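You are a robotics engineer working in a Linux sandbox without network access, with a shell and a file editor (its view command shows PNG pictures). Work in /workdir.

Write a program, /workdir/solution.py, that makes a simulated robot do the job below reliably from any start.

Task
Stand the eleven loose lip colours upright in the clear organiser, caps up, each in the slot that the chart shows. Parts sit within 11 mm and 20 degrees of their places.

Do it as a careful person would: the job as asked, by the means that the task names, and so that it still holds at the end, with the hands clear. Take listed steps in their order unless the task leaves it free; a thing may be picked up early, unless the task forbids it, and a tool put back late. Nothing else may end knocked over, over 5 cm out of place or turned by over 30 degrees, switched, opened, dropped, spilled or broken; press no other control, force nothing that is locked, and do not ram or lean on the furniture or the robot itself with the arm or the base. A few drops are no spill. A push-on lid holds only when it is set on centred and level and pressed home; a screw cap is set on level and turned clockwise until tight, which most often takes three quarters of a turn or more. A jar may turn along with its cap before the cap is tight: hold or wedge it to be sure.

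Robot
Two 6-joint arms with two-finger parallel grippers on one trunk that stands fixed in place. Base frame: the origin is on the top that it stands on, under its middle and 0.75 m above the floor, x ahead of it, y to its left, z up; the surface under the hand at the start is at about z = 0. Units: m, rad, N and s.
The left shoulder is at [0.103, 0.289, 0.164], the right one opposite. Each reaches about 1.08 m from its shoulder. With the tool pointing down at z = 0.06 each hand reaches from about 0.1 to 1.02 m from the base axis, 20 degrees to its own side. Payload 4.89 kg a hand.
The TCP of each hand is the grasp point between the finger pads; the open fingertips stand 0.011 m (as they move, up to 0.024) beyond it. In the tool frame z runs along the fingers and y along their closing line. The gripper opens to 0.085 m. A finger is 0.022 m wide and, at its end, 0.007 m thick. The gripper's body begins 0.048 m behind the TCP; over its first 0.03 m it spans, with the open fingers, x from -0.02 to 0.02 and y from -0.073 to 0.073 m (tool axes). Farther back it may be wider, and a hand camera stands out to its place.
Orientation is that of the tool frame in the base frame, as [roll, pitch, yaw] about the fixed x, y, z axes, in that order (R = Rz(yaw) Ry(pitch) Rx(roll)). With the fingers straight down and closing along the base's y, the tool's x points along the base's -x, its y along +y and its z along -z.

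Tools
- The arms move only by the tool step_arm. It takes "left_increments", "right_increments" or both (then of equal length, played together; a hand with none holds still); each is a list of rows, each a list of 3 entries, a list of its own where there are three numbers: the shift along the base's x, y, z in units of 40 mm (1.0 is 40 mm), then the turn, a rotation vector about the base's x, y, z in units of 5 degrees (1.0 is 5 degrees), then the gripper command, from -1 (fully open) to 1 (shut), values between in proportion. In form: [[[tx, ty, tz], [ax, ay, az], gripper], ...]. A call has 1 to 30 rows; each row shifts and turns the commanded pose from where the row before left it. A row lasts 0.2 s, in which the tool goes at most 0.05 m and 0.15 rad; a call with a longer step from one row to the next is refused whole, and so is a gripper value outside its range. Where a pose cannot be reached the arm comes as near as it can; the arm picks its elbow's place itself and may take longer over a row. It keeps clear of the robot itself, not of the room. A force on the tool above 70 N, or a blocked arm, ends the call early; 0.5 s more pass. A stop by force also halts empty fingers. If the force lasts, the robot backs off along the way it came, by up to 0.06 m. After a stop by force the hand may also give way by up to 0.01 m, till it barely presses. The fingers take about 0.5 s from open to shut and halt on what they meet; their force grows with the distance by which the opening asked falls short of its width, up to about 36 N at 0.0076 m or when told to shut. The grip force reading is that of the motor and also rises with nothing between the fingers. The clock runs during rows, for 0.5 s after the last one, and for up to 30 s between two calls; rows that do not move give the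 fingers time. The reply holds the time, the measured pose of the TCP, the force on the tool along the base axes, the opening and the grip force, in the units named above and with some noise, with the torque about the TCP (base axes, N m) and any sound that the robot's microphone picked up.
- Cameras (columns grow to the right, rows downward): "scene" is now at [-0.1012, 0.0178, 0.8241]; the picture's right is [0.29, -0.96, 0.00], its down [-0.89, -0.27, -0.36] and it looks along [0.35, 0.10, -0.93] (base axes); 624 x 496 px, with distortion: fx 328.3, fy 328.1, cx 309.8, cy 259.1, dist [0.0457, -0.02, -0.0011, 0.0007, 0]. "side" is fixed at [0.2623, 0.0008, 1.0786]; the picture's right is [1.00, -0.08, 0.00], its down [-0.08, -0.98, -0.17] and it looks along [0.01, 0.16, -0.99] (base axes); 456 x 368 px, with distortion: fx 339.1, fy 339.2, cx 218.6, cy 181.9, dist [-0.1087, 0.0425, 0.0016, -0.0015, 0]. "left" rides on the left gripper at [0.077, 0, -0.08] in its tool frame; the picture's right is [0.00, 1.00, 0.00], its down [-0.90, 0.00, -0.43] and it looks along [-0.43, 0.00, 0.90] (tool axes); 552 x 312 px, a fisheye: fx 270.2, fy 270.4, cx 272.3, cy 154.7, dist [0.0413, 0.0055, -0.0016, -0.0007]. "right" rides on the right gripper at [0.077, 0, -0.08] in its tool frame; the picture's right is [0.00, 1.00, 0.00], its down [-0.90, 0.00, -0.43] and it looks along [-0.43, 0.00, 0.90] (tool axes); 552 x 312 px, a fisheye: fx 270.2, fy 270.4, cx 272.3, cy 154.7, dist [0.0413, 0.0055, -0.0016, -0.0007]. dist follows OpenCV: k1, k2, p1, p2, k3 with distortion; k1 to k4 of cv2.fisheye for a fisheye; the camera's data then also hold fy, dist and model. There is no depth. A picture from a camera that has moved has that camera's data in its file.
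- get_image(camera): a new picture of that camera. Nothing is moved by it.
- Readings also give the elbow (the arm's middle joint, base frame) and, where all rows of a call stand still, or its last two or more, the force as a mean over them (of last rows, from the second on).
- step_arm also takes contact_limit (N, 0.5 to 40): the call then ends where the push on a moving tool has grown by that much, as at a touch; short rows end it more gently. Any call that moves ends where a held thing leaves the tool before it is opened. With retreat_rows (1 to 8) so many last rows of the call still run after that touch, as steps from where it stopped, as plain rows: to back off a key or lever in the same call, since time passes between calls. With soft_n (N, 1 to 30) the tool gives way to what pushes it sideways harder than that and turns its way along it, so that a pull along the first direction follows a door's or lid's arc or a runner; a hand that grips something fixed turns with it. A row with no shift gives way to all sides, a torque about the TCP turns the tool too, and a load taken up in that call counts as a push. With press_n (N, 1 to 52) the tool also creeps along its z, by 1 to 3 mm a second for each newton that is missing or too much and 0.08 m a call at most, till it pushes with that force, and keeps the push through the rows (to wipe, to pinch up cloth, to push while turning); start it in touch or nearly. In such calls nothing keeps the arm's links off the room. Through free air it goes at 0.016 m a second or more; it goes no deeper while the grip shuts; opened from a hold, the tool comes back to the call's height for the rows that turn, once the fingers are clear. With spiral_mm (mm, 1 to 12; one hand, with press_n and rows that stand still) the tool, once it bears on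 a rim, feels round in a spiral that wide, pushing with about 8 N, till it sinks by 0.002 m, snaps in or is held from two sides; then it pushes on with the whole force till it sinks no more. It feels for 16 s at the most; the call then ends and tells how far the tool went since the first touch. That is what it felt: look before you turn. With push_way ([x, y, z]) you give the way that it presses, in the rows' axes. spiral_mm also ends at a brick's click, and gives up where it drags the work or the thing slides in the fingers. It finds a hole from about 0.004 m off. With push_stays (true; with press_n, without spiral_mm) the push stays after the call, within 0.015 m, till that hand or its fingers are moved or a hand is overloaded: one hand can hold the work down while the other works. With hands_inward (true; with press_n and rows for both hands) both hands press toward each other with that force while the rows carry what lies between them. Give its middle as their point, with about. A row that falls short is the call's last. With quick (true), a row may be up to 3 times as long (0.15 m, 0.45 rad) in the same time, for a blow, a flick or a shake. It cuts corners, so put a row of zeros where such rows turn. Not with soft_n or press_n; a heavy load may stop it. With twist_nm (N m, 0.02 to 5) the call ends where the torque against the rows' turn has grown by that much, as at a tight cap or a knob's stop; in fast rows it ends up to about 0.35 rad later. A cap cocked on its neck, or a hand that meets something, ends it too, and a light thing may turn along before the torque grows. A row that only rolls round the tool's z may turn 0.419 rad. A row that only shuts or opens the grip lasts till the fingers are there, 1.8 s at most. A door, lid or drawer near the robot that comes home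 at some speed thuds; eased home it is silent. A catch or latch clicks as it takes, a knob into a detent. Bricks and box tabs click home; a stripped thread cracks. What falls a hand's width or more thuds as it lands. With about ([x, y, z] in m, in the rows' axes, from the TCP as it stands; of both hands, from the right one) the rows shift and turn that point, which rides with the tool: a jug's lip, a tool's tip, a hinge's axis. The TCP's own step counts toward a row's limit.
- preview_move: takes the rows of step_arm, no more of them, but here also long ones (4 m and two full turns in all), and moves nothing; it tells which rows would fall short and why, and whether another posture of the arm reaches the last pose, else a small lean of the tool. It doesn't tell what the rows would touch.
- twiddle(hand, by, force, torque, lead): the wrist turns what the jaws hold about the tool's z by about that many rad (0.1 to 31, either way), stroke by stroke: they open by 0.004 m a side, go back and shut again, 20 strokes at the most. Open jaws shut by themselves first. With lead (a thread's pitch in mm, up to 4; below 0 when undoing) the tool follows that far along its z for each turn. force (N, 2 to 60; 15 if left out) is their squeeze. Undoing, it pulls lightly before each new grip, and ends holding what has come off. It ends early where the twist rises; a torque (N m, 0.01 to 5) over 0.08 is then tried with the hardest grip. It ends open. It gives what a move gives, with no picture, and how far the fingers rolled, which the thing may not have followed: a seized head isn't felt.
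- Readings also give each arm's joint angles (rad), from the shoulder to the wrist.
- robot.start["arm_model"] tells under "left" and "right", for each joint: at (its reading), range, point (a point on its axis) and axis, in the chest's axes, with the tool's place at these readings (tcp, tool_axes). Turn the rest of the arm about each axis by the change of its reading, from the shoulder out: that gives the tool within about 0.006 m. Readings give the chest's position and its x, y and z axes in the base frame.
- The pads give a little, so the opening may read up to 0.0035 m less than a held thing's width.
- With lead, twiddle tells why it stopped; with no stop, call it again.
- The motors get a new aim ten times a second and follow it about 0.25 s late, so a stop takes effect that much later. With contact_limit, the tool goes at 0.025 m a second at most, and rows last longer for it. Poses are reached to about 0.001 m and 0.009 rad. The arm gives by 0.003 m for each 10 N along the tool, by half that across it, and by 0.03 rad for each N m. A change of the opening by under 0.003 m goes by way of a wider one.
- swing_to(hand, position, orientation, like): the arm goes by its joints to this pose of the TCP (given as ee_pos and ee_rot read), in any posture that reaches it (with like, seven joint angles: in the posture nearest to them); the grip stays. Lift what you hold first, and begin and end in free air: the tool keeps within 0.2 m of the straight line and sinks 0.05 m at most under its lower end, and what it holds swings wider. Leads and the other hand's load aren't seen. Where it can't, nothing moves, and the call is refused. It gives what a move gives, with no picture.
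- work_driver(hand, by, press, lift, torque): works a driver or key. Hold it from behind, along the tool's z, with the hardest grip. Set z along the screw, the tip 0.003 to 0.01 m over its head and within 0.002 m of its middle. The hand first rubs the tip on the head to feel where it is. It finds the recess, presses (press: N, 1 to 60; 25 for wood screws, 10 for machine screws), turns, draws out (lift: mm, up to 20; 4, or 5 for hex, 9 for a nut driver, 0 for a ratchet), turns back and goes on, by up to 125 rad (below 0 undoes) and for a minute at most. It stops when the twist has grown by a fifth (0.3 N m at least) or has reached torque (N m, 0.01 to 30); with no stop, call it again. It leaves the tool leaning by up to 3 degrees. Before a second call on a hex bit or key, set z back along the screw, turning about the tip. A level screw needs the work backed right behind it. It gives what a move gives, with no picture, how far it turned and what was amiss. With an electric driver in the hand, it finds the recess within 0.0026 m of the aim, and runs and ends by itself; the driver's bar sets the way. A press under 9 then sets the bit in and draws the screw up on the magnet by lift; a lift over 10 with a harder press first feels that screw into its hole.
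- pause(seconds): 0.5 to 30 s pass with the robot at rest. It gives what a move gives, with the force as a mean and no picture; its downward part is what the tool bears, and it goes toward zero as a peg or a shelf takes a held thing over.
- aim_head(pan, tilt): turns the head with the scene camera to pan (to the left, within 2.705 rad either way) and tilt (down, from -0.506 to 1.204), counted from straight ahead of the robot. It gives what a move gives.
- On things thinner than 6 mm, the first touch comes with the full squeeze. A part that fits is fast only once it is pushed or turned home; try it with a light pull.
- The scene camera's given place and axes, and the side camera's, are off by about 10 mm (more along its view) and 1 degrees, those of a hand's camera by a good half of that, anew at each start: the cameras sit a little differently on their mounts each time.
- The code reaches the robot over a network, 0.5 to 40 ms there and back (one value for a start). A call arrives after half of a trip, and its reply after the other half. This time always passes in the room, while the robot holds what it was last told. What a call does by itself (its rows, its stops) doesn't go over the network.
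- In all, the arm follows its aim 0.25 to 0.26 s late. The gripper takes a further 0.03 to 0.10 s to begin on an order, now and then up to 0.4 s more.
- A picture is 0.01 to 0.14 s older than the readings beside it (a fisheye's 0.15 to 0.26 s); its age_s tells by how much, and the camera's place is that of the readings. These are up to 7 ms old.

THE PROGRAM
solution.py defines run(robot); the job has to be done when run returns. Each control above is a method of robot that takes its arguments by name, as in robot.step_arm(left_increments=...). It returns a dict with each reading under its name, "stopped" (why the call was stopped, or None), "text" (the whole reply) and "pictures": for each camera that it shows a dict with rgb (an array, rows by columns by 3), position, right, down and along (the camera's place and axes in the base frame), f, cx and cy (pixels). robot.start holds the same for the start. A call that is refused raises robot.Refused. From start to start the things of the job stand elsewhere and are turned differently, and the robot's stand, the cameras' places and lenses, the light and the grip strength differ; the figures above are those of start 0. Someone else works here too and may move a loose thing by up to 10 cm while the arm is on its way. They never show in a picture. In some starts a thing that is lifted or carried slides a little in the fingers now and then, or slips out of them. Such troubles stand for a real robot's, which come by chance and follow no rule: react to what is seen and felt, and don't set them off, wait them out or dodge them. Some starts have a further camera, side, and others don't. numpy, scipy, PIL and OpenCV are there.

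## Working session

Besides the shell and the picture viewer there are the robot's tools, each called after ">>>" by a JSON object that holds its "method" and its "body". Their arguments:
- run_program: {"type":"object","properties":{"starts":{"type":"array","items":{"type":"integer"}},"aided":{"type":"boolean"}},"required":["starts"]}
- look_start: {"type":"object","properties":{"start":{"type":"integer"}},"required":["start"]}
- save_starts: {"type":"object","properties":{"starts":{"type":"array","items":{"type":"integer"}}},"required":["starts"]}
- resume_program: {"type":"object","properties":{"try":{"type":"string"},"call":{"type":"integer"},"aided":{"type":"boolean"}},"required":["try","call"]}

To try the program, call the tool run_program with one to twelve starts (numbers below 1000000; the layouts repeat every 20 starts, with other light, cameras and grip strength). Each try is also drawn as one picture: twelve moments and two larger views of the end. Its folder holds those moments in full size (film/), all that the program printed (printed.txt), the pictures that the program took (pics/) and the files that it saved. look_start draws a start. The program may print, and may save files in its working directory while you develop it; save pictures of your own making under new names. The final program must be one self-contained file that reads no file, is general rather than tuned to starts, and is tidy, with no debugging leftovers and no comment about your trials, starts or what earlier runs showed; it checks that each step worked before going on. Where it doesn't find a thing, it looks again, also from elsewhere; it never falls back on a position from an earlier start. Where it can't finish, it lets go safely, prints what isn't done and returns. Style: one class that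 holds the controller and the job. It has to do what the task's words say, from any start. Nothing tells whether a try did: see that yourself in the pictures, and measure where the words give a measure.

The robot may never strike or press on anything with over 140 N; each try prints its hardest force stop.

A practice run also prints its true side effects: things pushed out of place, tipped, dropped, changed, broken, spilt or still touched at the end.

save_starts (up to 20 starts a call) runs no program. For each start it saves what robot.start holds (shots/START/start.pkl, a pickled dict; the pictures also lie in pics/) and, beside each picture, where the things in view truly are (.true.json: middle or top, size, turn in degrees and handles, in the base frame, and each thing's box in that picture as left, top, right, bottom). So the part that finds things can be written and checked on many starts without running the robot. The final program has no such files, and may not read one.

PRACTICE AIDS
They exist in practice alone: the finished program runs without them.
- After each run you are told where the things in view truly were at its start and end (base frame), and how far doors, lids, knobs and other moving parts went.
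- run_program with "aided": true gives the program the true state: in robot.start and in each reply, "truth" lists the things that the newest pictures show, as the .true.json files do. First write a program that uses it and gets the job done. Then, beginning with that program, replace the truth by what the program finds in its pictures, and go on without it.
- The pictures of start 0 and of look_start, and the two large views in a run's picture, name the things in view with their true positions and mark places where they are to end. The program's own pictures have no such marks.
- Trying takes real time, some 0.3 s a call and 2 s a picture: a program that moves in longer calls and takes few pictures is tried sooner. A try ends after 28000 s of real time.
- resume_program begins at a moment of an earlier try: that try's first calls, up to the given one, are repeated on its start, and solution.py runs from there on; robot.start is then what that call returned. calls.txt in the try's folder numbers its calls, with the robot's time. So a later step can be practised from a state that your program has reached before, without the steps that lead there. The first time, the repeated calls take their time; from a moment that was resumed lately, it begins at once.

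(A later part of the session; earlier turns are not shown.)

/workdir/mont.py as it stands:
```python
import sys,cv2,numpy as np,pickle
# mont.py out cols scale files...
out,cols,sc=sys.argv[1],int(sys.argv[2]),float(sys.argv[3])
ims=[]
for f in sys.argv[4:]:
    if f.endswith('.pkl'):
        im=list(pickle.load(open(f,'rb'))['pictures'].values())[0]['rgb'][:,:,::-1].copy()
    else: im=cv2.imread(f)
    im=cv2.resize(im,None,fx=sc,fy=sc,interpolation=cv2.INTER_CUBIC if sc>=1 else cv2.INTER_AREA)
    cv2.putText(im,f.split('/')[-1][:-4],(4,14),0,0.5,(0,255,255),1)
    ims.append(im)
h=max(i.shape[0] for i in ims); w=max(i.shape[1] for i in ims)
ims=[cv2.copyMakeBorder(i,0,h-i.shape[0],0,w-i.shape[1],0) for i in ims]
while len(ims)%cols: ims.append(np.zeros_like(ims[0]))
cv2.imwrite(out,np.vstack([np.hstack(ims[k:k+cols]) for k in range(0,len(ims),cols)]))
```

>>> {"method": "run_program", "body": {"starts": [2,3,4,6,7,8,9,10,11,12,13,15], "aided": true}}

```text
start 2: the program ran to its end; ended at 41 s after 56 calls; force stops 0; side effects: none; picture: runs/012_start2/film.png
truly, at the start (base frame, m): slim nude lip gloss middle [0.262, -0.115, 0.007], turned -87.0 degrees; coral lip gloss middle [0.255, -0.215, 0.007], turned -90.0 degrees; spare mauve lip gloss middle [0.24, 0.082, 0.008], turned -96.0 degrees; rose lip gloss middle [0.228, 0.172, 0.007], turned -92.0 degrees; grey lip gloss middle [0.284, 0.026, 0.008], turned -102.0 degrees; lilac lip gloss middle [0.251, -0.26, 0.008], turned -97.0 degrees; black lipstick middle [0.241, -0.024, 0.014], turned 109.0 degrees; blush pink lip gloss middle [0.272, -0.157, 0.009], turned -97.0 degrees; yellow lip gloss middle [0.222, 0.224, 0.011], turned -92.0 degrees; spare cherry lip gloss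 middle [0.261, -0.079, 0.008], turned -96.0 degrees; red and white lipstick middle [0.318, 0.208, 0.015], turned 109.0 degrees; grey-blue click pen button middle [0.598, 0.327, 0.168], slid to -0.0 (shut 0.0, open 0.005); mint pen cap middle [0.566, 0.321, 0.13], turned -59.0 degrees; green-capped pen cap middle [0.552, 0.292, 0.123], turned -59.0 degrees; white and lime pen button middle [0.614, 0.313, 0.166], slid to -0.0 (shut 0.0, open 0.005); grey-capped pen cap middle [0.556, 0.276, 0.119], turned -59.0 degrees
truly, at the end (base frame, m): slim nude lip gloss middle [0.262, -0.115, 0.007], turned -87.0 degrees; coral lip gloss middle [0.255, -0.215, 0.007], turned -90.0 degrees; spare mauve lip gloss middle [0.24, 0.082, 0.008], turned -96.0 degrees; rose lip gloss middle [0.228, 0.172, 0.007], turned -92.0 degrees; grey lip gloss middle [0.284, 0.026, 0.008], turned -102.0 degrees; lilac lip gloss middle [0.251, -0.26, 0.008], turned -97.0 degrees; black lipstick middle [0.241, -0.024, 0.014], turned 109.0 degrees; blush pink lip gloss middle [0.272, -0.157, 0.009], turned -97.0 degrees; yellow lip gloss middle [0.222, 0.224, 0.011], turned -92.0 degrees; spare cherry lip gloss middle [0.261, -0.079, 0.008], turned -96.0 degrees; red and white lipstick middle [0.318, 0.208, 0.015], turned 109.0 degrees; lilac lip gloss wand middle [0.228, -0.257, 0.009], turned -97.0 degrees; coral lip gloss wand middle [0.23, -0.215, 0.007], turned -90.0 degrees; blush pink lip gloss wand middle [0.253, -0.154, 0.009], turned -97.0 degrees; pink pearl lip gloss wand middle [0.402, -0.155, 0.077], turned -90.0 degrees; brick-red lip gloss wand middle [0.428, -0.18, 0.095], turned -90.0 degrees
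truly, parts that move: grey-blue click pen button slides from 0 (shut) to 5 (open) mm: -0 at the start, -0 to -0 on the way, -0 at the end; white and lime pen button slides from 0 (shut) to 5 (open) mm: -0 at the start, -0 to -0 on the way, -0 at the end

start 3: the program ran to its end; ended at 42 s after 56 calls; force stops 0; side effects: none; picture: runs/012_start3/film.png
truly, at the start (base frame, m): slim nude lip gloss middle [0.195, -0.116, 0.007], turned -90.0 degrees; coral lip gloss middle [0.214, -0.21, 0.007], turned -92.0 degrees; spare mauve lip gloss middle [0.195, 0.076, 0.008], turned -90.0 degrees; rose lip gloss middle [0.185, 0.172, 0.007], turned -91.0 degrees; grey lip gloss middle [0.228, 0.038, 0.008], turned -93.0 degrees; lilac lip gloss middle [0.186, -0.245, 0.008], turned -88.0 degrees; black lipstick middle [0.127, -0.024, 0.014], turned -34.0 degrees; blush pink lip gloss middle [0.173, -0.162, 0.009], turned -94.0 degrees; yellow lip gloss middle [0.188, 0.238, 0.011], turned -94.0 degrees; spare cherry lip gloss middle [0.228, -0.076, 0.008], turned -108.0 degrees; red and white lipstick middle [0.27, 0.16, 0.015], turned 95.0 degrees; grey-blue click pen button middle [0.548, 0.327, 0.168], slid to -0.0 (shut 0.0, open 0.005); white and lime pen button middle [0.564, 0.313, 0.166], slid to -0.0 (shut 0.0, open 0.005); green-capped pen cap middle [0.502, 0.292, 0.123], turned -59.0 degrees; mint pen cap middle [0.516, 0.321, 0.13], turned -59.0 degrees; gold pen cap middle [0.568, 0.296, 0.148], turned -59.0 degrees
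truly, at the end (base frame, m): slim nude lip gloss middle [0.195, -0.116, 0.007], turned -90.0 degrees; coral lip gloss middle [0.214, -0.21, 0.007], turned -92.0 degrees; spare mauve lip gloss middle [0.195, 0.076, 0.008], turned -90.0 degrees; rose lip gloss middle [0.185, 0.172, 0.007], turned -91.0 degrees; grey lip gloss middle [0.228, 0.038, 0.008], turned -93.0 degrees; lilac lip gloss middle [0.186, -0.245, 0.008], turned -88.0 degrees; black lipstick middle [0.127, -0.024, 0.014], turned -34.0 degrees; blush pink lip gloss middle [0.173, -0.162, 0.009], turned -94.0 degrees; yellow lip gloss middle [0.188, 0.238, 0.011], turned -94.0 degrees; spare cherry lip gloss middle [0.228, -0.076, 0.008], turned -108.0 degrees; red and white lipstick middle [0.27, 0.16, 0.015], turned 95.0 degrees; coral lip gloss wand middle [0.189, -0.209, 0.007], turned -92.0 degrees; lilac lip gloss wand middle [0.163, -0.246, 0.009], turned -88.0 degrees; blush pink lip gloss wand middle [0.154, -0.161, 0.009], turned -94.0 degrees; pink pearl lip gloss wand middle [0.352, -0.155, 0.077], turned -90.0 degrees; slim nude lip gloss wand middle [0.166, -0.116, 0.007], turned -90.0 degrees
truly, parts that move: grey-blue click pen button slides from 0 (shut) to 5 (open) mm: -0 at the start, -0 to -0 on the way, -0 at the end; white and lime pen button slides from 0 (shut) to 5 (open) mm: -0 at the start, -0 to -0 on the way, -0 at the end

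start 4: the program ran to its end; ended at 42 s after 56 calls; force stops 0; side effects: none; picture: runs/012_start4/film.png
truly, at the start (base frame, m): slim nude lip gloss middle [0.266, -0.113, 0.007], turned -88.0 degrees; coral lip gloss middle [0.228, -0.204, 0.007], turned -85.0 degrees; spare mauve lip gloss middle [0.234, 0.082, 0.008], turned -108.0 degrees; rose lip gloss middle [0.232, 0.151, 0.007], turned -121.0 degrees; grey lip gloss middle [0.277, 0.031, 0.008], turned -95.0 degrees; lilac lip gloss middle [0.269, -0.256, 0.008], turned -100.0 degrees; black lipstick middle [0.266, -0.014, 0.014], turned -157.0 degrees; blush pink lip gloss middle [0.251, -0.16, 0.009], turned -86.0 degrees; yellow lip gloss middle [0.24, 0.239, 0.011], turned -87.0 degrees; spare cherry lip gloss middle [0.248, -0.064, 0.008], turned -90.0 degrees; red and white lipstick middle [0.35, 0.132, 0.015], turned 19.0 degrees; green-capped pen cap middle [0.552, 0.292, 0.123], turned -59.0 degrees; mint pen cap middle [0.566, 0.321, 0.13], turned -59.0 degrees; lilac highlighter pen cap middle [0.57, 0.265, 0.123], turned -58.0 degrees; grey-capped pen cap middle [0.556, 0.276, 0.119], turned -59.0 degrees; gold pen cap middle [0.618, 0.296, 0.148], turned -59.0 degrees
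truly, at the end (base frame, m): slim nude lip gloss middle [0.266, -0.113, 0.007], turned -88.0 degrees; coral lip gloss middle [0.228, -0.204, 0.007], turned -85.0 degrees; spare mauve lip gloss middle [0.234, 0.082, 0.008], turned -108.0 degrees; rose lip gloss middle [0.232, 0.151, 0.007], turned -121.0 degrees; grey lip gloss middle [0.277, 0.031, 0.008], turned -95.0 degrees; lilac lip gloss middle [0.269, -0.256, 0.008], turned -100.0 degrees; black lipstick middle [0.266, -0.014, 0.014], turned -157.0 degrees; blush pink lip gloss middle [0.251, -0.16, 0.009], turned -86.0 degrees; yellow lip gloss middle [0.24, 0.239, 0.011], turned -87.0 degrees; spare cherry lip gloss middle [0.248, -0.064, 0.008], turned -90.0 degrees; red and white lipstick middle [0.35, 0.132, 0.015], turned 19.0 degrees; lilac lip gloss wand middle [0.247, -0.252, 0.009], turned -100.0 degrees; pink pearl lip gloss wand middle [0.402, -0.155, 0.077], turned -90.0 degrees; coral lip gloss wand middle [0.203, -0.206, 0.007], turned -85.0 degrees; brick-red lip gloss wand middle [0.428, -0.18, 0.095], turned -90.0 degrees; blush pink lip gloss wand middle [0.231, -0.161, 0.009], turned -86.0 degrees

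start 6: the program ran to its end; ended at 43 s after 56 calls; force stops 0; side effects: none; picture: runs/012_start6/film.png
truly, at the start (base frame, m): slim nude lip gloss middle [0.256, -0.11, 0.007], turned -91.0 degrees; coral lip gloss middle [0.227, -0.2, 0.007], turned -88.0 degrees; spare mauve lip gloss middle [0.255, 0.089, 0.008], turned -94.0 degrees; rose lip gloss middle [0.245, 0.158, 0.007], turned -93.0 degrees; grey lip gloss middle [0.29, 0.025, 0.008], turned -89.0 degrees; lilac lip gloss middle [0.267, -0.248, 0.008], turned -91.0 degrees; black lipstick middle [0.232, -0.021, 0.014], turned -176.0 degrees; blush pink lip gloss middle [0.283, -0.153, 0.009], turned -86.0 degrees; yellow lip gloss middle [0.236, 0.221, 0.011], turned -83.0 degrees; spare cherry lip gloss middle [0.225, -0.071, 0.008], turned -83.0 degrees; red and white lipstick middle [0.418, 0.249, 0.015], turned -104.0 degrees; grey-blue click pen button middle [0.598, 0.326, 0.168], slid to -0.0 (shut 0.0, open 0.005); plum lip gloss wand middle [0.427, -0.072, 0.103], turned -90.0 degrees; dark teal lip gloss wand middle [0.427, -0.097, 0.103], turned -90.0 degrees; beige square lip gloss wand middle [0.427, -0.05, 0.103], turned -90.0 degrees; pink rosette lip gloss wand middle [0.427, -0.124, 0.102], turned -90.0 degrees
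truly, at the end (base frame, m): slim nude lip gloss middle [0.256, -0.11, 0.007], turned -91.0 degrees; coral lip gloss middle [0.227, -0.2, 0.007], turned -88.0 degrees; spare mauve lip gloss middle [0.255, 0.089, 0.008], turned -94.0 degrees; rose lip gloss middle [0.245, 0.158, 0.007], turned -93.0 degrees; grey lip gloss middle [0.29, 0.025, 0.008], turned -89.0 degrees; lilac lip gloss middle [0.267, -0.248, 0.008], turned -91.0 degrees; black lipstick middle [0.232, -0.021, 0.014], turned -176.0 degrees; blush pink lip gloss middle [0.283, -0.153, 0.009], turned -86.0 degrees; yellow lip gloss middle [0.236, 0.221, 0.011], turned -83.0 degrees; spare cherry lip gloss middle [0.225, -0.071, 0.008], turned -83.0 degrees; red and white lipstick middle [0.418, 0.249, 0.015], turned -104.0 degrees; lilac lip gloss wand middle [0.244, -0.248, 0.009], turned -91.0 degrees; blush pink lip gloss wand middle [0.264, -0.154, 0.009], turned -86.0 degrees; pink pearl lip gloss wand middle [0.402, -0.155, 0.077], turned -90.0 degrees; brick-red lip gloss wand middle [0.428, -0.18, 0.095], turned -90.0 degrees; coral lip gloss wand middle [0.202, -0.201, 0.007], turned -88.0 degrees
truly, parts that move: grey-blue click pen button slides from 0 (shut) to 5 (open) mm: -0 at the start, -0 to -0 on the way, -0 at the end; white and lime pen button slides from 0 (shut) to 5 (open) mm: -0 at the start, -0 to -0 on the way, -0 at the end

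start 7: the program ran to its end; ended at 43 s after 56 calls; force stops 0; side effects: none; picture: runs/012_start7/film.png
truly, at the start (base frame, m): slim nude lip gloss middle [0.251, -0.102, 0.007], turned -94.0 degrees; coral lip gloss middle [0.237, -0.206, 0.007], turned -94.0 degrees; spare mauve lip gloss middle [0.238, 0.093, 0.008], turned -97.0 degrees; rose lip gloss middle [0.239, 0.167, 0.007], turned -117.0 degrees; grey lip gloss middle [0.233, 0.026, 0.008], turned -80.0 degrees; lilac lip gloss middle [0.27, -0.248, 0.008], turned -89.0 degrees; black lipstick middle [0.288, -0.008, 0.014], turned 6.0 degrees; blush pink lip gloss middle [0.284, -0.162, 0.009], turned -98.0 degrees; yellow lip gloss middle [0.234, 0.233, 0.011], turned -88.0 degrees; spare cherry lip gloss middle [0.258, -0.064, 0.008], turned -87.0 degrees; red and white lipstick middle [0.414, 0.187, 0.015], turned -95.0 degrees; white and lime pen button middle [0.614, 0.313, 0.166], slid to -0.0 (shut 0.0, open 0.005); mint pen cap middle [0.566, 0.321, 0.13], turned -59.0 degrees; green-capped pen cap middle [0.552, 0.292, 0.123], turned -59.0 degrees; gold pen cap middle [0.618, 0.296, 0.148], turned -59.0 degrees; short black pen cap middle [0.581, 0.325, 0.123], turned -58.0 degrees
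truly, at the end (base frame, m): slim nude lip gloss middle [0.251, -0.102, 0.007], turned -94.0 degrees; coral lip gloss middle [0.237, -0.206, 0.007], turned -94.0 degrees; spare mauve lip gloss middle [0.238, 0.093, 0.008], turned -97.0 degrees; rose lip gloss middle [0.239, 0.167, 0.007], turned -117.0 degrees; grey lip gloss middle [0.233, 0.026, 0.008], turned -80.0 degrees; lilac lip gloss middle [0.27, -0.248, 0.008], turned -89.0 degrees; black lipstick middle [0.288, -0.008, 0.014], turned 6.0 degrees; blush pink lip gloss middle [0.284, -0.162, 0.009], turned -98.0 degrees; yellow lip gloss middle [0.234, 0.233, 0.011], turned -88.0 degrees; spare cherry lip gloss middle [0.258, -0.064, 0.008], turned -87.0 degrees; red and white lipstick middle [0.414, 0.187, 0.015], turned -95.0 degrees; lilac lip gloss wand middle [0.247, -0.248, 0.009], turned -89.0 degrees; blush pink lip gloss wand middle [0.265, -0.159, 0.009], turned -98.0 degrees; pink pearl lip gloss wand middle [0.402, -0.155, 0.077], turned -90.0 degrees; coral lip gloss wand middle [0.213, -0.205, 0.007], turned -94.0 degrees; brick-red lip gloss wand middle [0.428, -0.18, 0.095], turned -90.0 degrees
truly, parts that move: white and lime pen button slides from 0 (shut) to 5 (open) mm: -0 at the start, -0 to -0 on the way, -0 at the end

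start 8: the program ran to its end; ended at 43 s after 56 calls; force stops 0; side effects: none; picture: runs/012_start8/film.png
truly, at the start (base frame, m): slim nude lip gloss middle [0.272, -0.161, 0.007], turned -91.0 degrees; coral lip gloss middle [0.241, -0.263, 0.007], turned -92.0 degrees; spare mauve lip gloss middle [0.233, 0.036, 0.008], turned -94.0 degrees; rose lip gloss middle [0.243, 0.123, 0.007], turned -97.0 degrees; grey lip gloss middle [0.286, -0.01, 0.008], turned -84.0 degrees; lilac lip gloss middle [0.234, -0.325, 0.008], turned -117.0 degrees; black lipstick middle [0.239, -0.058, 0.014], turned 164.0 degrees; blush pink lip gloss middle [0.261, -0.215, 0.009], turned -102.0 degrees; yellow lip gloss middle [0.22, 0.166, 0.011], turned -92.0 degrees; spare cherry lip gloss middle [0.263, -0.119, 0.008], turned -102.0 degrees; red and white lipstick middle [0.343, 0.064, 0.015], turned 40.0 degrees; grey-blue click pen button middle [0.598, 0.276, 0.168], slid to -0.0 (shut 0.0, open 0.005); white and lime pen button middle [0.614, 0.263, 0.166], slid to -0.0 (shut 0.0, open 0.005); brick-red lip gloss wand middle [0.428, -0.23, 0.095], turned -90.0 degrees; pink rosette lip gloss wand middle [0.427, -0.174, 0.102], turned -90.0 degrees; gold pen cap middle [0.618, 0.246, 0.148], turned -59.0 degrees
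truly, at the end (base frame, m): slim nude lip gloss middle [0.272, -0.161, 0.007], turned -91.0 degrees; coral lip gloss middle [0.241, -0.263, 0.007], turned -92.0 degrees; spare mauve lip gloss middle [0.233, 0.036, 0.008], turned -94.0 degrees; rose lip gloss middle [0.243, 0.123, 0.007], turned -97.0 degrees; grey lip gloss middle [0.286, -0.01, 0.008], turned -84.0 degrees; lilac lip gloss middle [0.234, -0.325, 0.008], turned -117.0 degrees; black lipstick middle [0.239, -0.058, 0.014], turned 164.0 degrees; blush pink lip gloss middle [0.261, -0.215, 0.009], turned -102.0 degrees; yellow lip gloss middle [0.22, 0.166, 0.011], turned -92.0 degrees; spare cherry lip gloss middle [0.263, -0.119, 0.008], turned -102.0 degrees; red and white lipstick middle [0.343, 0.064, 0.015], turned 40.0 degrees; lilac lip gloss wand middle [0.214, -0.315, 0.009], turned -117.0 degrees; coral lip gloss wand middle [0.216, -0.262, 0.007], turned -92.0 degrees; blush pink lip gloss wand middle [0.242, -0.211, 0.009], turned -102.0 degrees; pink pearl lip gloss wand middle [0.402, -0.205, 0.077], turned -90.0 degrees; brick-red lip gloss wand middle [0.428, -0.23, 0.095], turned -90.0 degrees
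truly, parts that move: grey-blue click pen button slides from 0 (shut) to 5 (open) mm: -0 at the start, -0 to -0 on the way, -0 at the end; white and lime pen button slides from 0 (shut) to 5 (open) mm: -0 at the start, -0 to -0 on the way, -0 at the end

start 9: the program ran to its end; ended at 42 s after 56 calls; force stops 0; side effects: none; picture: runs/012_start9/film.png
truly, at the start (base frame, m): slim nude lip gloss middle [0.237, -0.17, 0.007], turned -92.0 degrees; coral lip gloss middle [0.228, -0.266, 0.007], turned -79.0 degrees; spare mauve lip gloss middle [0.226, 0.036, 0.008], turned -93.0 degrees; rose lip gloss middle [0.232, 0.111, 0.007], turned -90.0 degrees; grey lip gloss middle [0.249, -0.024, 0.008], turned -98.0 degrees; lilac lip gloss middle [0.248, -0.326, 0.008], turned -88.0 degrees; black lipstick middle [0.27, -0.068, 0.014], turned 134.0 degrees; blush pink lip gloss middle [0.287, -0.217, 0.009], turned -79.0 degrees; yellow lip gloss middle [0.22, 0.164, 0.011], turned -91.0 degrees; spare cherry lip gloss middle [0.259, -0.13, 0.008], turned -101.0 degrees; red and white lipstick middle [0.326, 0.151, 0.015], turned 48.0 degrees; pink rosette lip gloss wand middle [0.427, -0.174, 0.102], turned -90.0 degrees; dark teal lip gloss wand middle [0.427, -0.147, 0.103], turned -90.0 degrees; brick-red lip gloss wand middle [0.428, -0.23, 0.095], turned -90.0 degrees; plum lip gloss wand middle [0.427, -0.122, 0.103], turned -90.0 degrees; dove-topped lip gloss wand middle [0.428, -0.204, 0.093], turned -90.0 degrees
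truly, at the end (base frame, m): slim nude lip gloss middle [0.237, -0.17, 0.007], turned -92.0 degrees; coral lip gloss middle [0.228, -0.266, 0.007], turned -79.0 degrees; spare mauve lip gloss middle [0.226, 0.036, 0.008], turned -93.0 degrees; rose lip gloss middle [0.232, 0.111, 0.007], turned -90.0 degrees; grey lip gloss middle [0.249, -0.024, 0.008], turned -98.0 degrees; lilac lip gloss middle [0.248, -0.326, 0.008], turned -88.0 degrees; black lipstick middle [0.27, -0.068, 0.014], turned 134.0 degrees; blush pink lip gloss middle [0.287, -0.217, 0.009], turned -79.0 degrees; yellow lip gloss middle [0.22, 0.164, 0.011], turned -91.0 degrees; spare cherry lip gloss middle [0.259, -0.13, 0.008], turned -101.0 degrees; red and white lipstick middle [0.326, 0.151, 0.015], turned 48.0 degrees; lilac lip gloss wand middle [0.225, -0.327, 0.009], turned -88.0 degrees; coral lip gloss wand middle [0.204, -0.27, 0.007], turned -79.0 degrees; blush pink lip gloss wand middle [0.268, -0.22, 0.009], turned -79.0 degrees; pink pearl lip gloss wand middle [0.402, -0.205, 0.077], turned -90.0 degrees; brick-red lip gloss wand middle [0.428, -0.23, 0.095], turned -90.0 degrees
truly, parts that move: grey-blue click pen button slides from 0 (shut) to 5 (open) mm: -0 at the start, -0 to -0 on the way, -0 at the end; white and lime pen button slides from 0 (shut) to 5 (open) mm: -0 at the start, -0 to -0 on the way, -0 at the end

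start 10: the program ran to its end; ended at 44 s after 56 calls; force stops 0; side effects: none; picture: runs/012_start10/film.png
truly, at the start (base frame, m): slim nude lip gloss middle [0.252, -0.116, 0.007], turned -93.0 degrees; coral lip gloss middle [0.241, -0.199, 0.007], turned -92.0 degrees; spare mauve lip gloss middle [0.23, 0.071, 0.008], turned -98.0 degrees; rose lip gloss middle [0.229, 0.171, 0.007], turned -96.0 degrees; grey lip gloss middle [0.23, 0.014, 0.008], turned -97.0 degrees; lilac lip gloss middle [0.253, -0.26, 0.008], turned -88.0 degrees; black lipstick middle [0.296, 0.004, 0.014], turned -28.0 degrees; blush pink lip gloss middle [0.239, -0.154, 0.009], turned -84.0 degrees; yellow lip gloss middle [0.224, 0.228, 0.011], turned -74.0 degrees; spare cherry lip gloss middle [0.283, -0.072, 0.008], turned -91.0 degrees; red and white lipstick middle [0.408, 0.26, 0.015], turned -170.0 degrees; grey-blue click pen button middle [0.598, 0.327, 0.168], slid to -0.0 (shut 0.0, open 0.005); white and lime pen button middle [0.614, 0.313, 0.166], slid to -0.0 (shut 0.0, open 0.005); brick-red lip gloss wand middle [0.428, -0.18, 0.095], turned -90.0 degrees; pink rosette lip gloss wand middle [0.427, -0.124, 0.102], turned -90.0 degrees; mint pen cap middle [0.566, 0.321, 0.13], turned -59.0 degrees
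truly, at the end (base frame, m): slim nude lip gloss middle [0.252, -0.116, 0.007], turned -93.0 degrees; coral lip gloss middle [0.241, -0.199, 0.007], turned -92.0 degrees; spare mauve lip gloss middle [0.23, 0.071, 0.008], turned -98.0 degrees; rose lip gloss middle [0.229, 0.171, 0.007], turned -96.0 degrees; grey lip gloss middle [0.23, 0.014, 0.008], turned -97.0 degrees; lilac lip gloss middle [0.253, -0.26, 0.008], turned -88.0 degrees; black lipstick middle [0.296, 0.004, 0.014], turned -28.0 degrees; blush pink lip gloss middle [0.239, -0.154, 0.009], turned -84.0 degrees; yellow lip gloss middle [0.224, 0.228, 0.011], turned -74.0 degrees; spare cherry lip gloss middle [0.283, -0.072, 0.008], turned -91.0 degrees; red and white lipstick middle [0.408, 0.26, 0.015], turned -170.0 degrees; lilac lip gloss wand middle [0.23, -0.261, 0.009], turned -88.0 degrees; coral lip gloss wand middle [0.216, -0.198, 0.007], turned -92.0 degrees; blush pink lip gloss wand middle [0.22, -0.156, 0.009], turned -84.0 degrees; pink pearl lip gloss wand middle [0.402, -0.155, 0.077], turned -90.0 degrees; brick-red lip gloss wand middle [0.428, -0.18, 0.095], turned -90.0 degrees
truly, parts that move: grey-blue click pen button slides from 0 (shut) to 5 (open) mm: -0 at the start, -0 to -0 on the way, -0 at the end; white and lime pen button slides from 0 (shut) to 5 (open) mm: -0 at the start, -0 to -0 on the way, -0 at the end

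start 11: the program ran to its end; ended at 45 s after 56 calls; force stops 0; side effects: none; picture: runs/012_start11/film.png
truly, at the start (base frame, m): slim nude lip gloss middle [0.186, -0.079, 0.007], turned -88.0 degrees; coral lip gloss middle [0.218, -0.169, 0.007], turned -98.0 degrees; spare mauve lip gloss middle [0.182, 0.13, 0.008], turned -98.0 degrees; rose lip gloss middle [0.195, 0.217, 0.007], turned -96.0 degrees; grey lip gloss middle [0.256, 0.065, 0.008], turned -90.0 degrees; lilac lip gloss middle [0.223, -0.214, 0.008], turned -90.0 degrees; black lipstick middle [0.166, 0.028, 0.014], turned 3.0 degrees; blush pink lip gloss middle [0.225, -0.12, 0.009], turned -88.0 degrees; yellow lip gloss middle [0.177, 0.267, 0.011], turned -82.0 degrees; spare cherry lip gloss middle [0.189, -0.024, 0.008], turned -97.0 degrees; red and white lipstick middle [0.253, 0.268, 0.015], turned 156.0 degrees; beige square lip gloss wand middle [0.377, 0.0, 0.103], turned -90.0 degrees; lip colour chart middle [0.495, 0.083, 0.17], turned -85.0 degrees; plum lip gloss wand middle [0.377, -0.022, 0.103], turned -90.0 degrees; dark teal lip gloss wand middle [0.377, -0.047, 0.103], turned -90.0 degrees; grey-blue click pen button middle [0.548, 0.376, 0.168], slid to -0.0 (shut 0.0, open 0.005)
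truly, at the end (base frame, m): slim nude lip gloss middle [0.186, -0.079, 0.007], turned -88.0 degrees; coral lip gloss middle [0.218, -0.169, 0.007], turned -98.0 degrees; spare mauve lip gloss middle [0.182, 0.13, 0.008], turned -98.0 degrees; rose lip gloss middle [0.195, 0.217, 0.007], turned -96.0 degrees; grey lip gloss middle [0.256, 0.065, 0.008], turned -90.0 degrees; lilac lip gloss middle [0.223, -0.214, 0.008], turned -90.0 degrees; black lipstick middle [0.166, 0.028, 0.014], turned 3.0 degrees; blush pink lip gloss middle [0.225, -0.12, 0.009], turned -88.0 degrees; yellow lip gloss middle [0.177, 0.267, 0.011], turned -82.0 degrees; spare cherry lip gloss middle [0.189, -0.024, 0.008], turned -97.0 degrees; lilac lip gloss wand middle [0.201, -0.214, 0.009], turned -90.0 degrees; coral lip gloss wand middle [0.194, -0.166, 0.007], turned -98.0 degrees; blush pink lip gloss wand middle [0.206, -0.12, 0.009], turned -88.0 degrees; pink pearl lip gloss wand middle [0.352, -0.105, 0.077], turned -90.0 degrees; brick-red lip gloss wand middle [0.378, -0.13, 0.095], turned -90.0 degrees; brick-red lip gloss middle [0.378, -0.13, 0.071], turned -90.0 degrees
truly, parts that move: grey-blue click pen button slides from 0 (shut) to 5 (open) mm: -0 at the start, -0 to -0 on the way, -0 at the end; lamp head turns from -15 (shut) to 50 (open) degrees: -0.1 at the start, -0.1 to -0.1 on the way, -0.1 at the end; white and lime pen button slides from 0 (shut) to 5 (open) mm: -0 at the start, -0 to -0 on the way, -0 at the end

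start 12: the program ran to its end; ended at 42 s after 56 calls; force stops 0; side effects: none; picture: runs/012_start12/film.png
truly, at the start (base frame, m): slim nude lip gloss middle [0.269, -0.112, 0.007], turned -90.0 degrees; coral lip gloss middle [0.24, -0.209, 0.007], turned -94.0 degrees; spare mauve lip gloss middle [0.254, 0.072, 0.008], turned -92.0 degrees; rose lip gloss middle [0.242, 0.154, 0.007], turned -99.0 degrees; grey lip gloss middle [0.285, 0.024, 0.008], turned -100.0 degrees; lilac lip gloss middle [0.238, -0.252, 0.008], turned -78.0 degrees; black lipstick middle [0.281, -0.024, 0.014], turned -29.0 degrees; blush pink lip gloss middle [0.245, -0.148, 0.009], turned -90.0 degrees; yellow lip gloss middle [0.222, 0.224, 0.011], turned -76.0 degrees; spare cherry lip gloss middle [0.255, -0.071, 0.008], turned -85.0 degrees; red and white lipstick middle [0.315, 0.201, 0.015], turned 179.0 degrees; dark teal lip gloss wand middle [0.427, -0.097, 0.103], turned -90.0 degrees; plum lip gloss wand middle [0.427, -0.072, 0.103], turned -90.0 degrees; pink rosette lip gloss wand middle [0.427, -0.124, 0.102], turned -90.0 degrees; beige square lip gloss wand middle [0.427, -0.05, 0.103], turned -90.0 degrees; grey-blue click pen button middle [0.598, 0.327, 0.168], slid to -0.0 (shut 0.0, open 0.005)
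truly, at the end (base frame, m): slim nude lip gloss middle [0.269, -0.112, 0.007], turned -90.0 degrees; coral lip gloss middle [0.24, -0.209, 0.007], turned -94.0 degrees; spare mauve lip gloss middle [0.254, 0.072, 0.008], turned -92.0 degrees; rose lip gloss middle [0.242, 0.154, 0.007], turned -99.0 degrees; grey lip gloss middle [0.285, 0.024, 0.008], turned -100.0 degrees; lilac lip gloss middle [0.238, -0.252, 0.008], turned -78.0 degrees; black lipstick middle [0.281, -0.024, 0.014], turned -29.0 degrees; blush pink lip gloss middle [0.245, -0.148, 0.009], turned -90.0 degrees; yellow lip gloss middle [0.222, 0.224, 0.011], turned -76.0 degrees; spare cherry lip gloss middle [0.255, -0.071, 0.008], turned -85.0 degrees; red and white lipstick middle [0.315, 0.201, 0.015], turned 179.0 degrees; lilac lip gloss wand middle [0.216, -0.257, 0.009], turned -78.0 degrees; coral lip gloss wand middle [0.215, -0.208, 0.007], turned -94.0 degrees; blush pink lip gloss wand middle [0.226, -0.148, 0.009], turned -90.0 degrees; pink pearl lip gloss wand middle [0.402, -0.155, 0.077], turned -90.0 degrees; slim nude lip gloss wand middle [0.24, -0.112, 0.007], turned -90.0 degrees
truly, parts that move: grey-blue click pen button slides from 0 (shut) to 5 (open) mm: -0 at the start, -0 to -0 on the way, -0 at the end; white and lime pen button slides from 0 (shut) to 5 (open) mm: -0 at the start, -0 to -0 on the way, -0 at the end

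start 13: the program ran to its end; ended at 44 s after 56 calls; force stops 0; side effects: none; picture: runs/012_start13/film.png
truly, at the start (base frame, m): slim nude lip gloss middle [0.245, -0.166, 0.007], turned -90.0 degrees; coral lip gloss middle [0.248, -0.249, 0.007], turned -93.0 degrees; spare mauve lip gloss middle [0.231, 0.041, 0.008], turned -80.0 degrees; rose lip gloss middle [0.252, 0.103, 0.007], turned -100.0 degrees; grey lip gloss middle [0.245, -0.024, 0.008], turned -104.0 degrees; lilac lip gloss middle [0.231, -0.31, 0.008], turned -93.0 degrees; black lipstick middle [0.311, -0.05, 0.014], turned -167.0 degrees; blush pink lip gloss middle [0.23, -0.207, 0.009], turned -98.0 degrees; yellow lip gloss middle [0.237, 0.161, 0.011], turned -91.0 degrees; spare cherry lip gloss middle [0.239, -0.114, 0.008], turned -111.0 degrees; red and white lipstick middle [0.399, 0.129, 0.015], turned -137.0 degrees; brick-red lip gloss wand middle [0.428, -0.23, 0.095], turned -90.0 degrees; pink rosette lip gloss wand middle [0.427, -0.174, 0.102], turned -90.0 degrees; dark teal lip gloss wand middle [0.427, -0.147, 0.103], turned -90.0 degrees; dove-topped lip gloss wand middle [0.428, -0.204, 0.093], turned -90.0 degrees; plum lip gloss wand middle [0.427, -0.122, 0.103], turned -90.0 degrees
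truly, at the end (base frame, m): slim nude lip gloss middle [0.245, -0.166, 0.007], turned -90.0 degrees; coral lip gloss middle [0.248, -0.249, 0.007], turned -93.0 degrees; spare mauve lip gloss middle [0.231, 0.041, 0.008], turned -80.0 degrees; rose lip gloss middle [0.252, 0.103, 0.007], turned -100.0 degrees; grey lip gloss middle [0.245, -0.024, 0.008], turned -104.0 degrees; lilac lip gloss middle [0.231, -0.31, 0.008], turned -93.0 degrees; black lipstick middle [0.311, -0.05, 0.014], turned -167.0 degrees; blush pink lip gloss middle [0.23, -0.207, 0.009], turned -98.0 degrees; yellow lip gloss middle [0.237, 0.161, 0.011], turned -91.0 degrees; spare cherry lip gloss middle [0.239, -0.114, 0.008], turned -111.0 degrees; red and white lipstick middle [0.399, 0.129, 0.015], turned -137.0 degrees; lilac lip gloss wand middle [0.208, -0.309, 0.009], turned -93.0 degrees; coral lip gloss wand middle [0.224, -0.248, 0.007], turned -93.0 degrees; blush pink lip gloss wand middle [0.21, -0.204, 0.009], turned -98.0 degrees; pink pearl lip gloss wand middle [0.402, -0.205, 0.077], turned -90.0 degrees; slim nude lip gloss wand middle [0.216, -0.166, 0.007], turned -90.0 degrees
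truly, parts that move: grey-blue click pen button slides from 0 (shut) to 5 (open) mm: -0 at the start, -0 to -0 on the way, -0 at the end; white and lime pen button slides from 0 (shut) to 5 (open) mm: -0 at the start, -0 to -0 on the way, -0 at the end

start 15: the program ran to its end; ended at 42 s after 56 calls; force stops 0; side effects: none; picture: runs/012_start15/film.png
truly, at the start (base frame, m): slim nude lip gloss middle [0.243, -0.124, 0.007], turned -98.0 degrees; coral lip gloss middle [0.269, -0.211, 0.007], turned -97.0 degrees; spare mauve lip gloss middle [0.244, 0.081, 0.008], turned -89.0 degrees; rose lip gloss middle [0.229, 0.173, 0.007], turned -91.0 degrees; grey lip gloss middle [0.235, 0.037, 0.008], turned -82.0 degrees; lilac lip gloss middle [0.228, -0.258, 0.008], turned -81.0 degrees; black lipstick middle [0.31, -0.001, 0.014], turned 56.0 degrees; blush pink lip gloss middle [0.249, -0.165, 0.009], turned -82.0 degrees; yellow lip gloss middle [0.232, 0.225, 0.011], turned -92.0 degrees; spare cherry lip gloss middle [0.231, -0.073, 0.008], turned -84.0 degrees; red and white lipstick middle [0.318, 0.095, 0.015], turned 154.0 degrees; green-capped pen cap middle [0.552, 0.292, 0.123], turned -59.0 degrees; grey-blue click pen button middle [0.598, 0.327, 0.168], slid to -0.0 (shut 0.0, open 0.005); mint pen cap middle [0.566, 0.321, 0.13], turned -59.0 degrees; grey-capped pen cap middle [0.556, 0.276, 0.119], turned -59.0 degrees; lilac highlighter pen cap middle [0.57, 0.265, 0.123], turned -58.0 degrees
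truly, at the end (base frame, m): slim nude lip gloss middle [0.243, -0.124, 0.007], turned -98.0 degrees; coral lip gloss middle [0.269, -0.211, 0.007], turned -97.0 degrees; spare mauve lip gloss middle [0.244, 0.081, 0.008], turned -89.0 degrees; rose lip gloss middle [0.229, 0.173, 0.007], turned -91.0 degrees; grey lip gloss middle [0.235, 0.037, 0.008], turned -82.0 degrees; lilac lip gloss middle [0.228, -0.258, 0.008], turned -81.0 degrees; black lipstick middle [0.31, -0.001, 0.014], turned 56.0 degrees; blush pink lip gloss middle [0.249, -0.165, 0.009], turned -82.0 degrees; yellow lip gloss middle [0.232, 0.225, 0.011], turned -92.0 degrees; spare cherry lip gloss middle [0.231, -0.073, 0.008], turned -84.0 degrees; red and white lipstick middle [0.318, 0.095, 0.015], turned 154.0 degrees; coral lip gloss wand middle [0.245, -0.208, 0.007], turned -97.0 degrees; lilac lip gloss wand middle [0.206, -0.261, 0.009], turned -81.0 degrees; blush pink lip gloss wand middle [0.23, -0.168, 0.009], turned -82.0 degrees; pink pearl lip gloss wand middle [0.402, -0.155, 0.077], turned -90.0 degrees; slim nude lip gloss wand middle [0.214, -0.119, 0.007], turned -98.0 degrees
truly, parts that move: grey-blue click pen button slides from 0 (shut) to 5 (open) mm: -0 at the start, -0 to -0 on the way, -0 at the end; white and lime pen button slides from 0 (shut) to 5 (open) mm: -0 at the start, -0 to -0 on the way, -0 at the end
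```

```bash
cd /workdir; cat runs/012_*/printed.txt | sort | uniq -c | head; python mont.py tmp/a.png 3 1.1 runs/012_start{2,3,4,6,7,8,9,10,11,12,13,15}/002*.pkl; python mont.py tmp/b.png 3 1.1 runs/012_start{2,3,4,6,7,8,9,10,11,12,13,15}/008*.pkl; python - <<'E'
import pickle,glob
for s in [2,3,4,6,7,8,9,10,11,12,13,15]:
    O=pickle.load(open(f'/workdir/runs/012_start{s}/O.pk','rb'))
    for f in sorted(glob.glob(f'/workdir/runs/012_start{s}/008*.pkl')):
        for t in pickle.load(open(f,'rb'))['truth']:
            if 'chart' in t['name'] or 'organ' in t['name']: print(s,O,t)
E
```

```text
7 [ 0.3363 -0.1151  0.    ] {'name': 'lip colour chart', 'centre': [0.542, 0.049, 0.17], 'size': [0.32, 0.135, 0.34], 'yaw': -92.0, 'tilt': 0, 'foot_top_z': [0.0, 0.34]}
13 [ 0.3363 -0.1651  0.    ] {'name': 'lip colour chart', 'centre': [0.539, 0.008, 0.17], 'size': [0.32, 0.135, 0.34], 'yaw': -91.0, 'tilt': 0, 'foot_top_z': [0.0, 0.34]}
```

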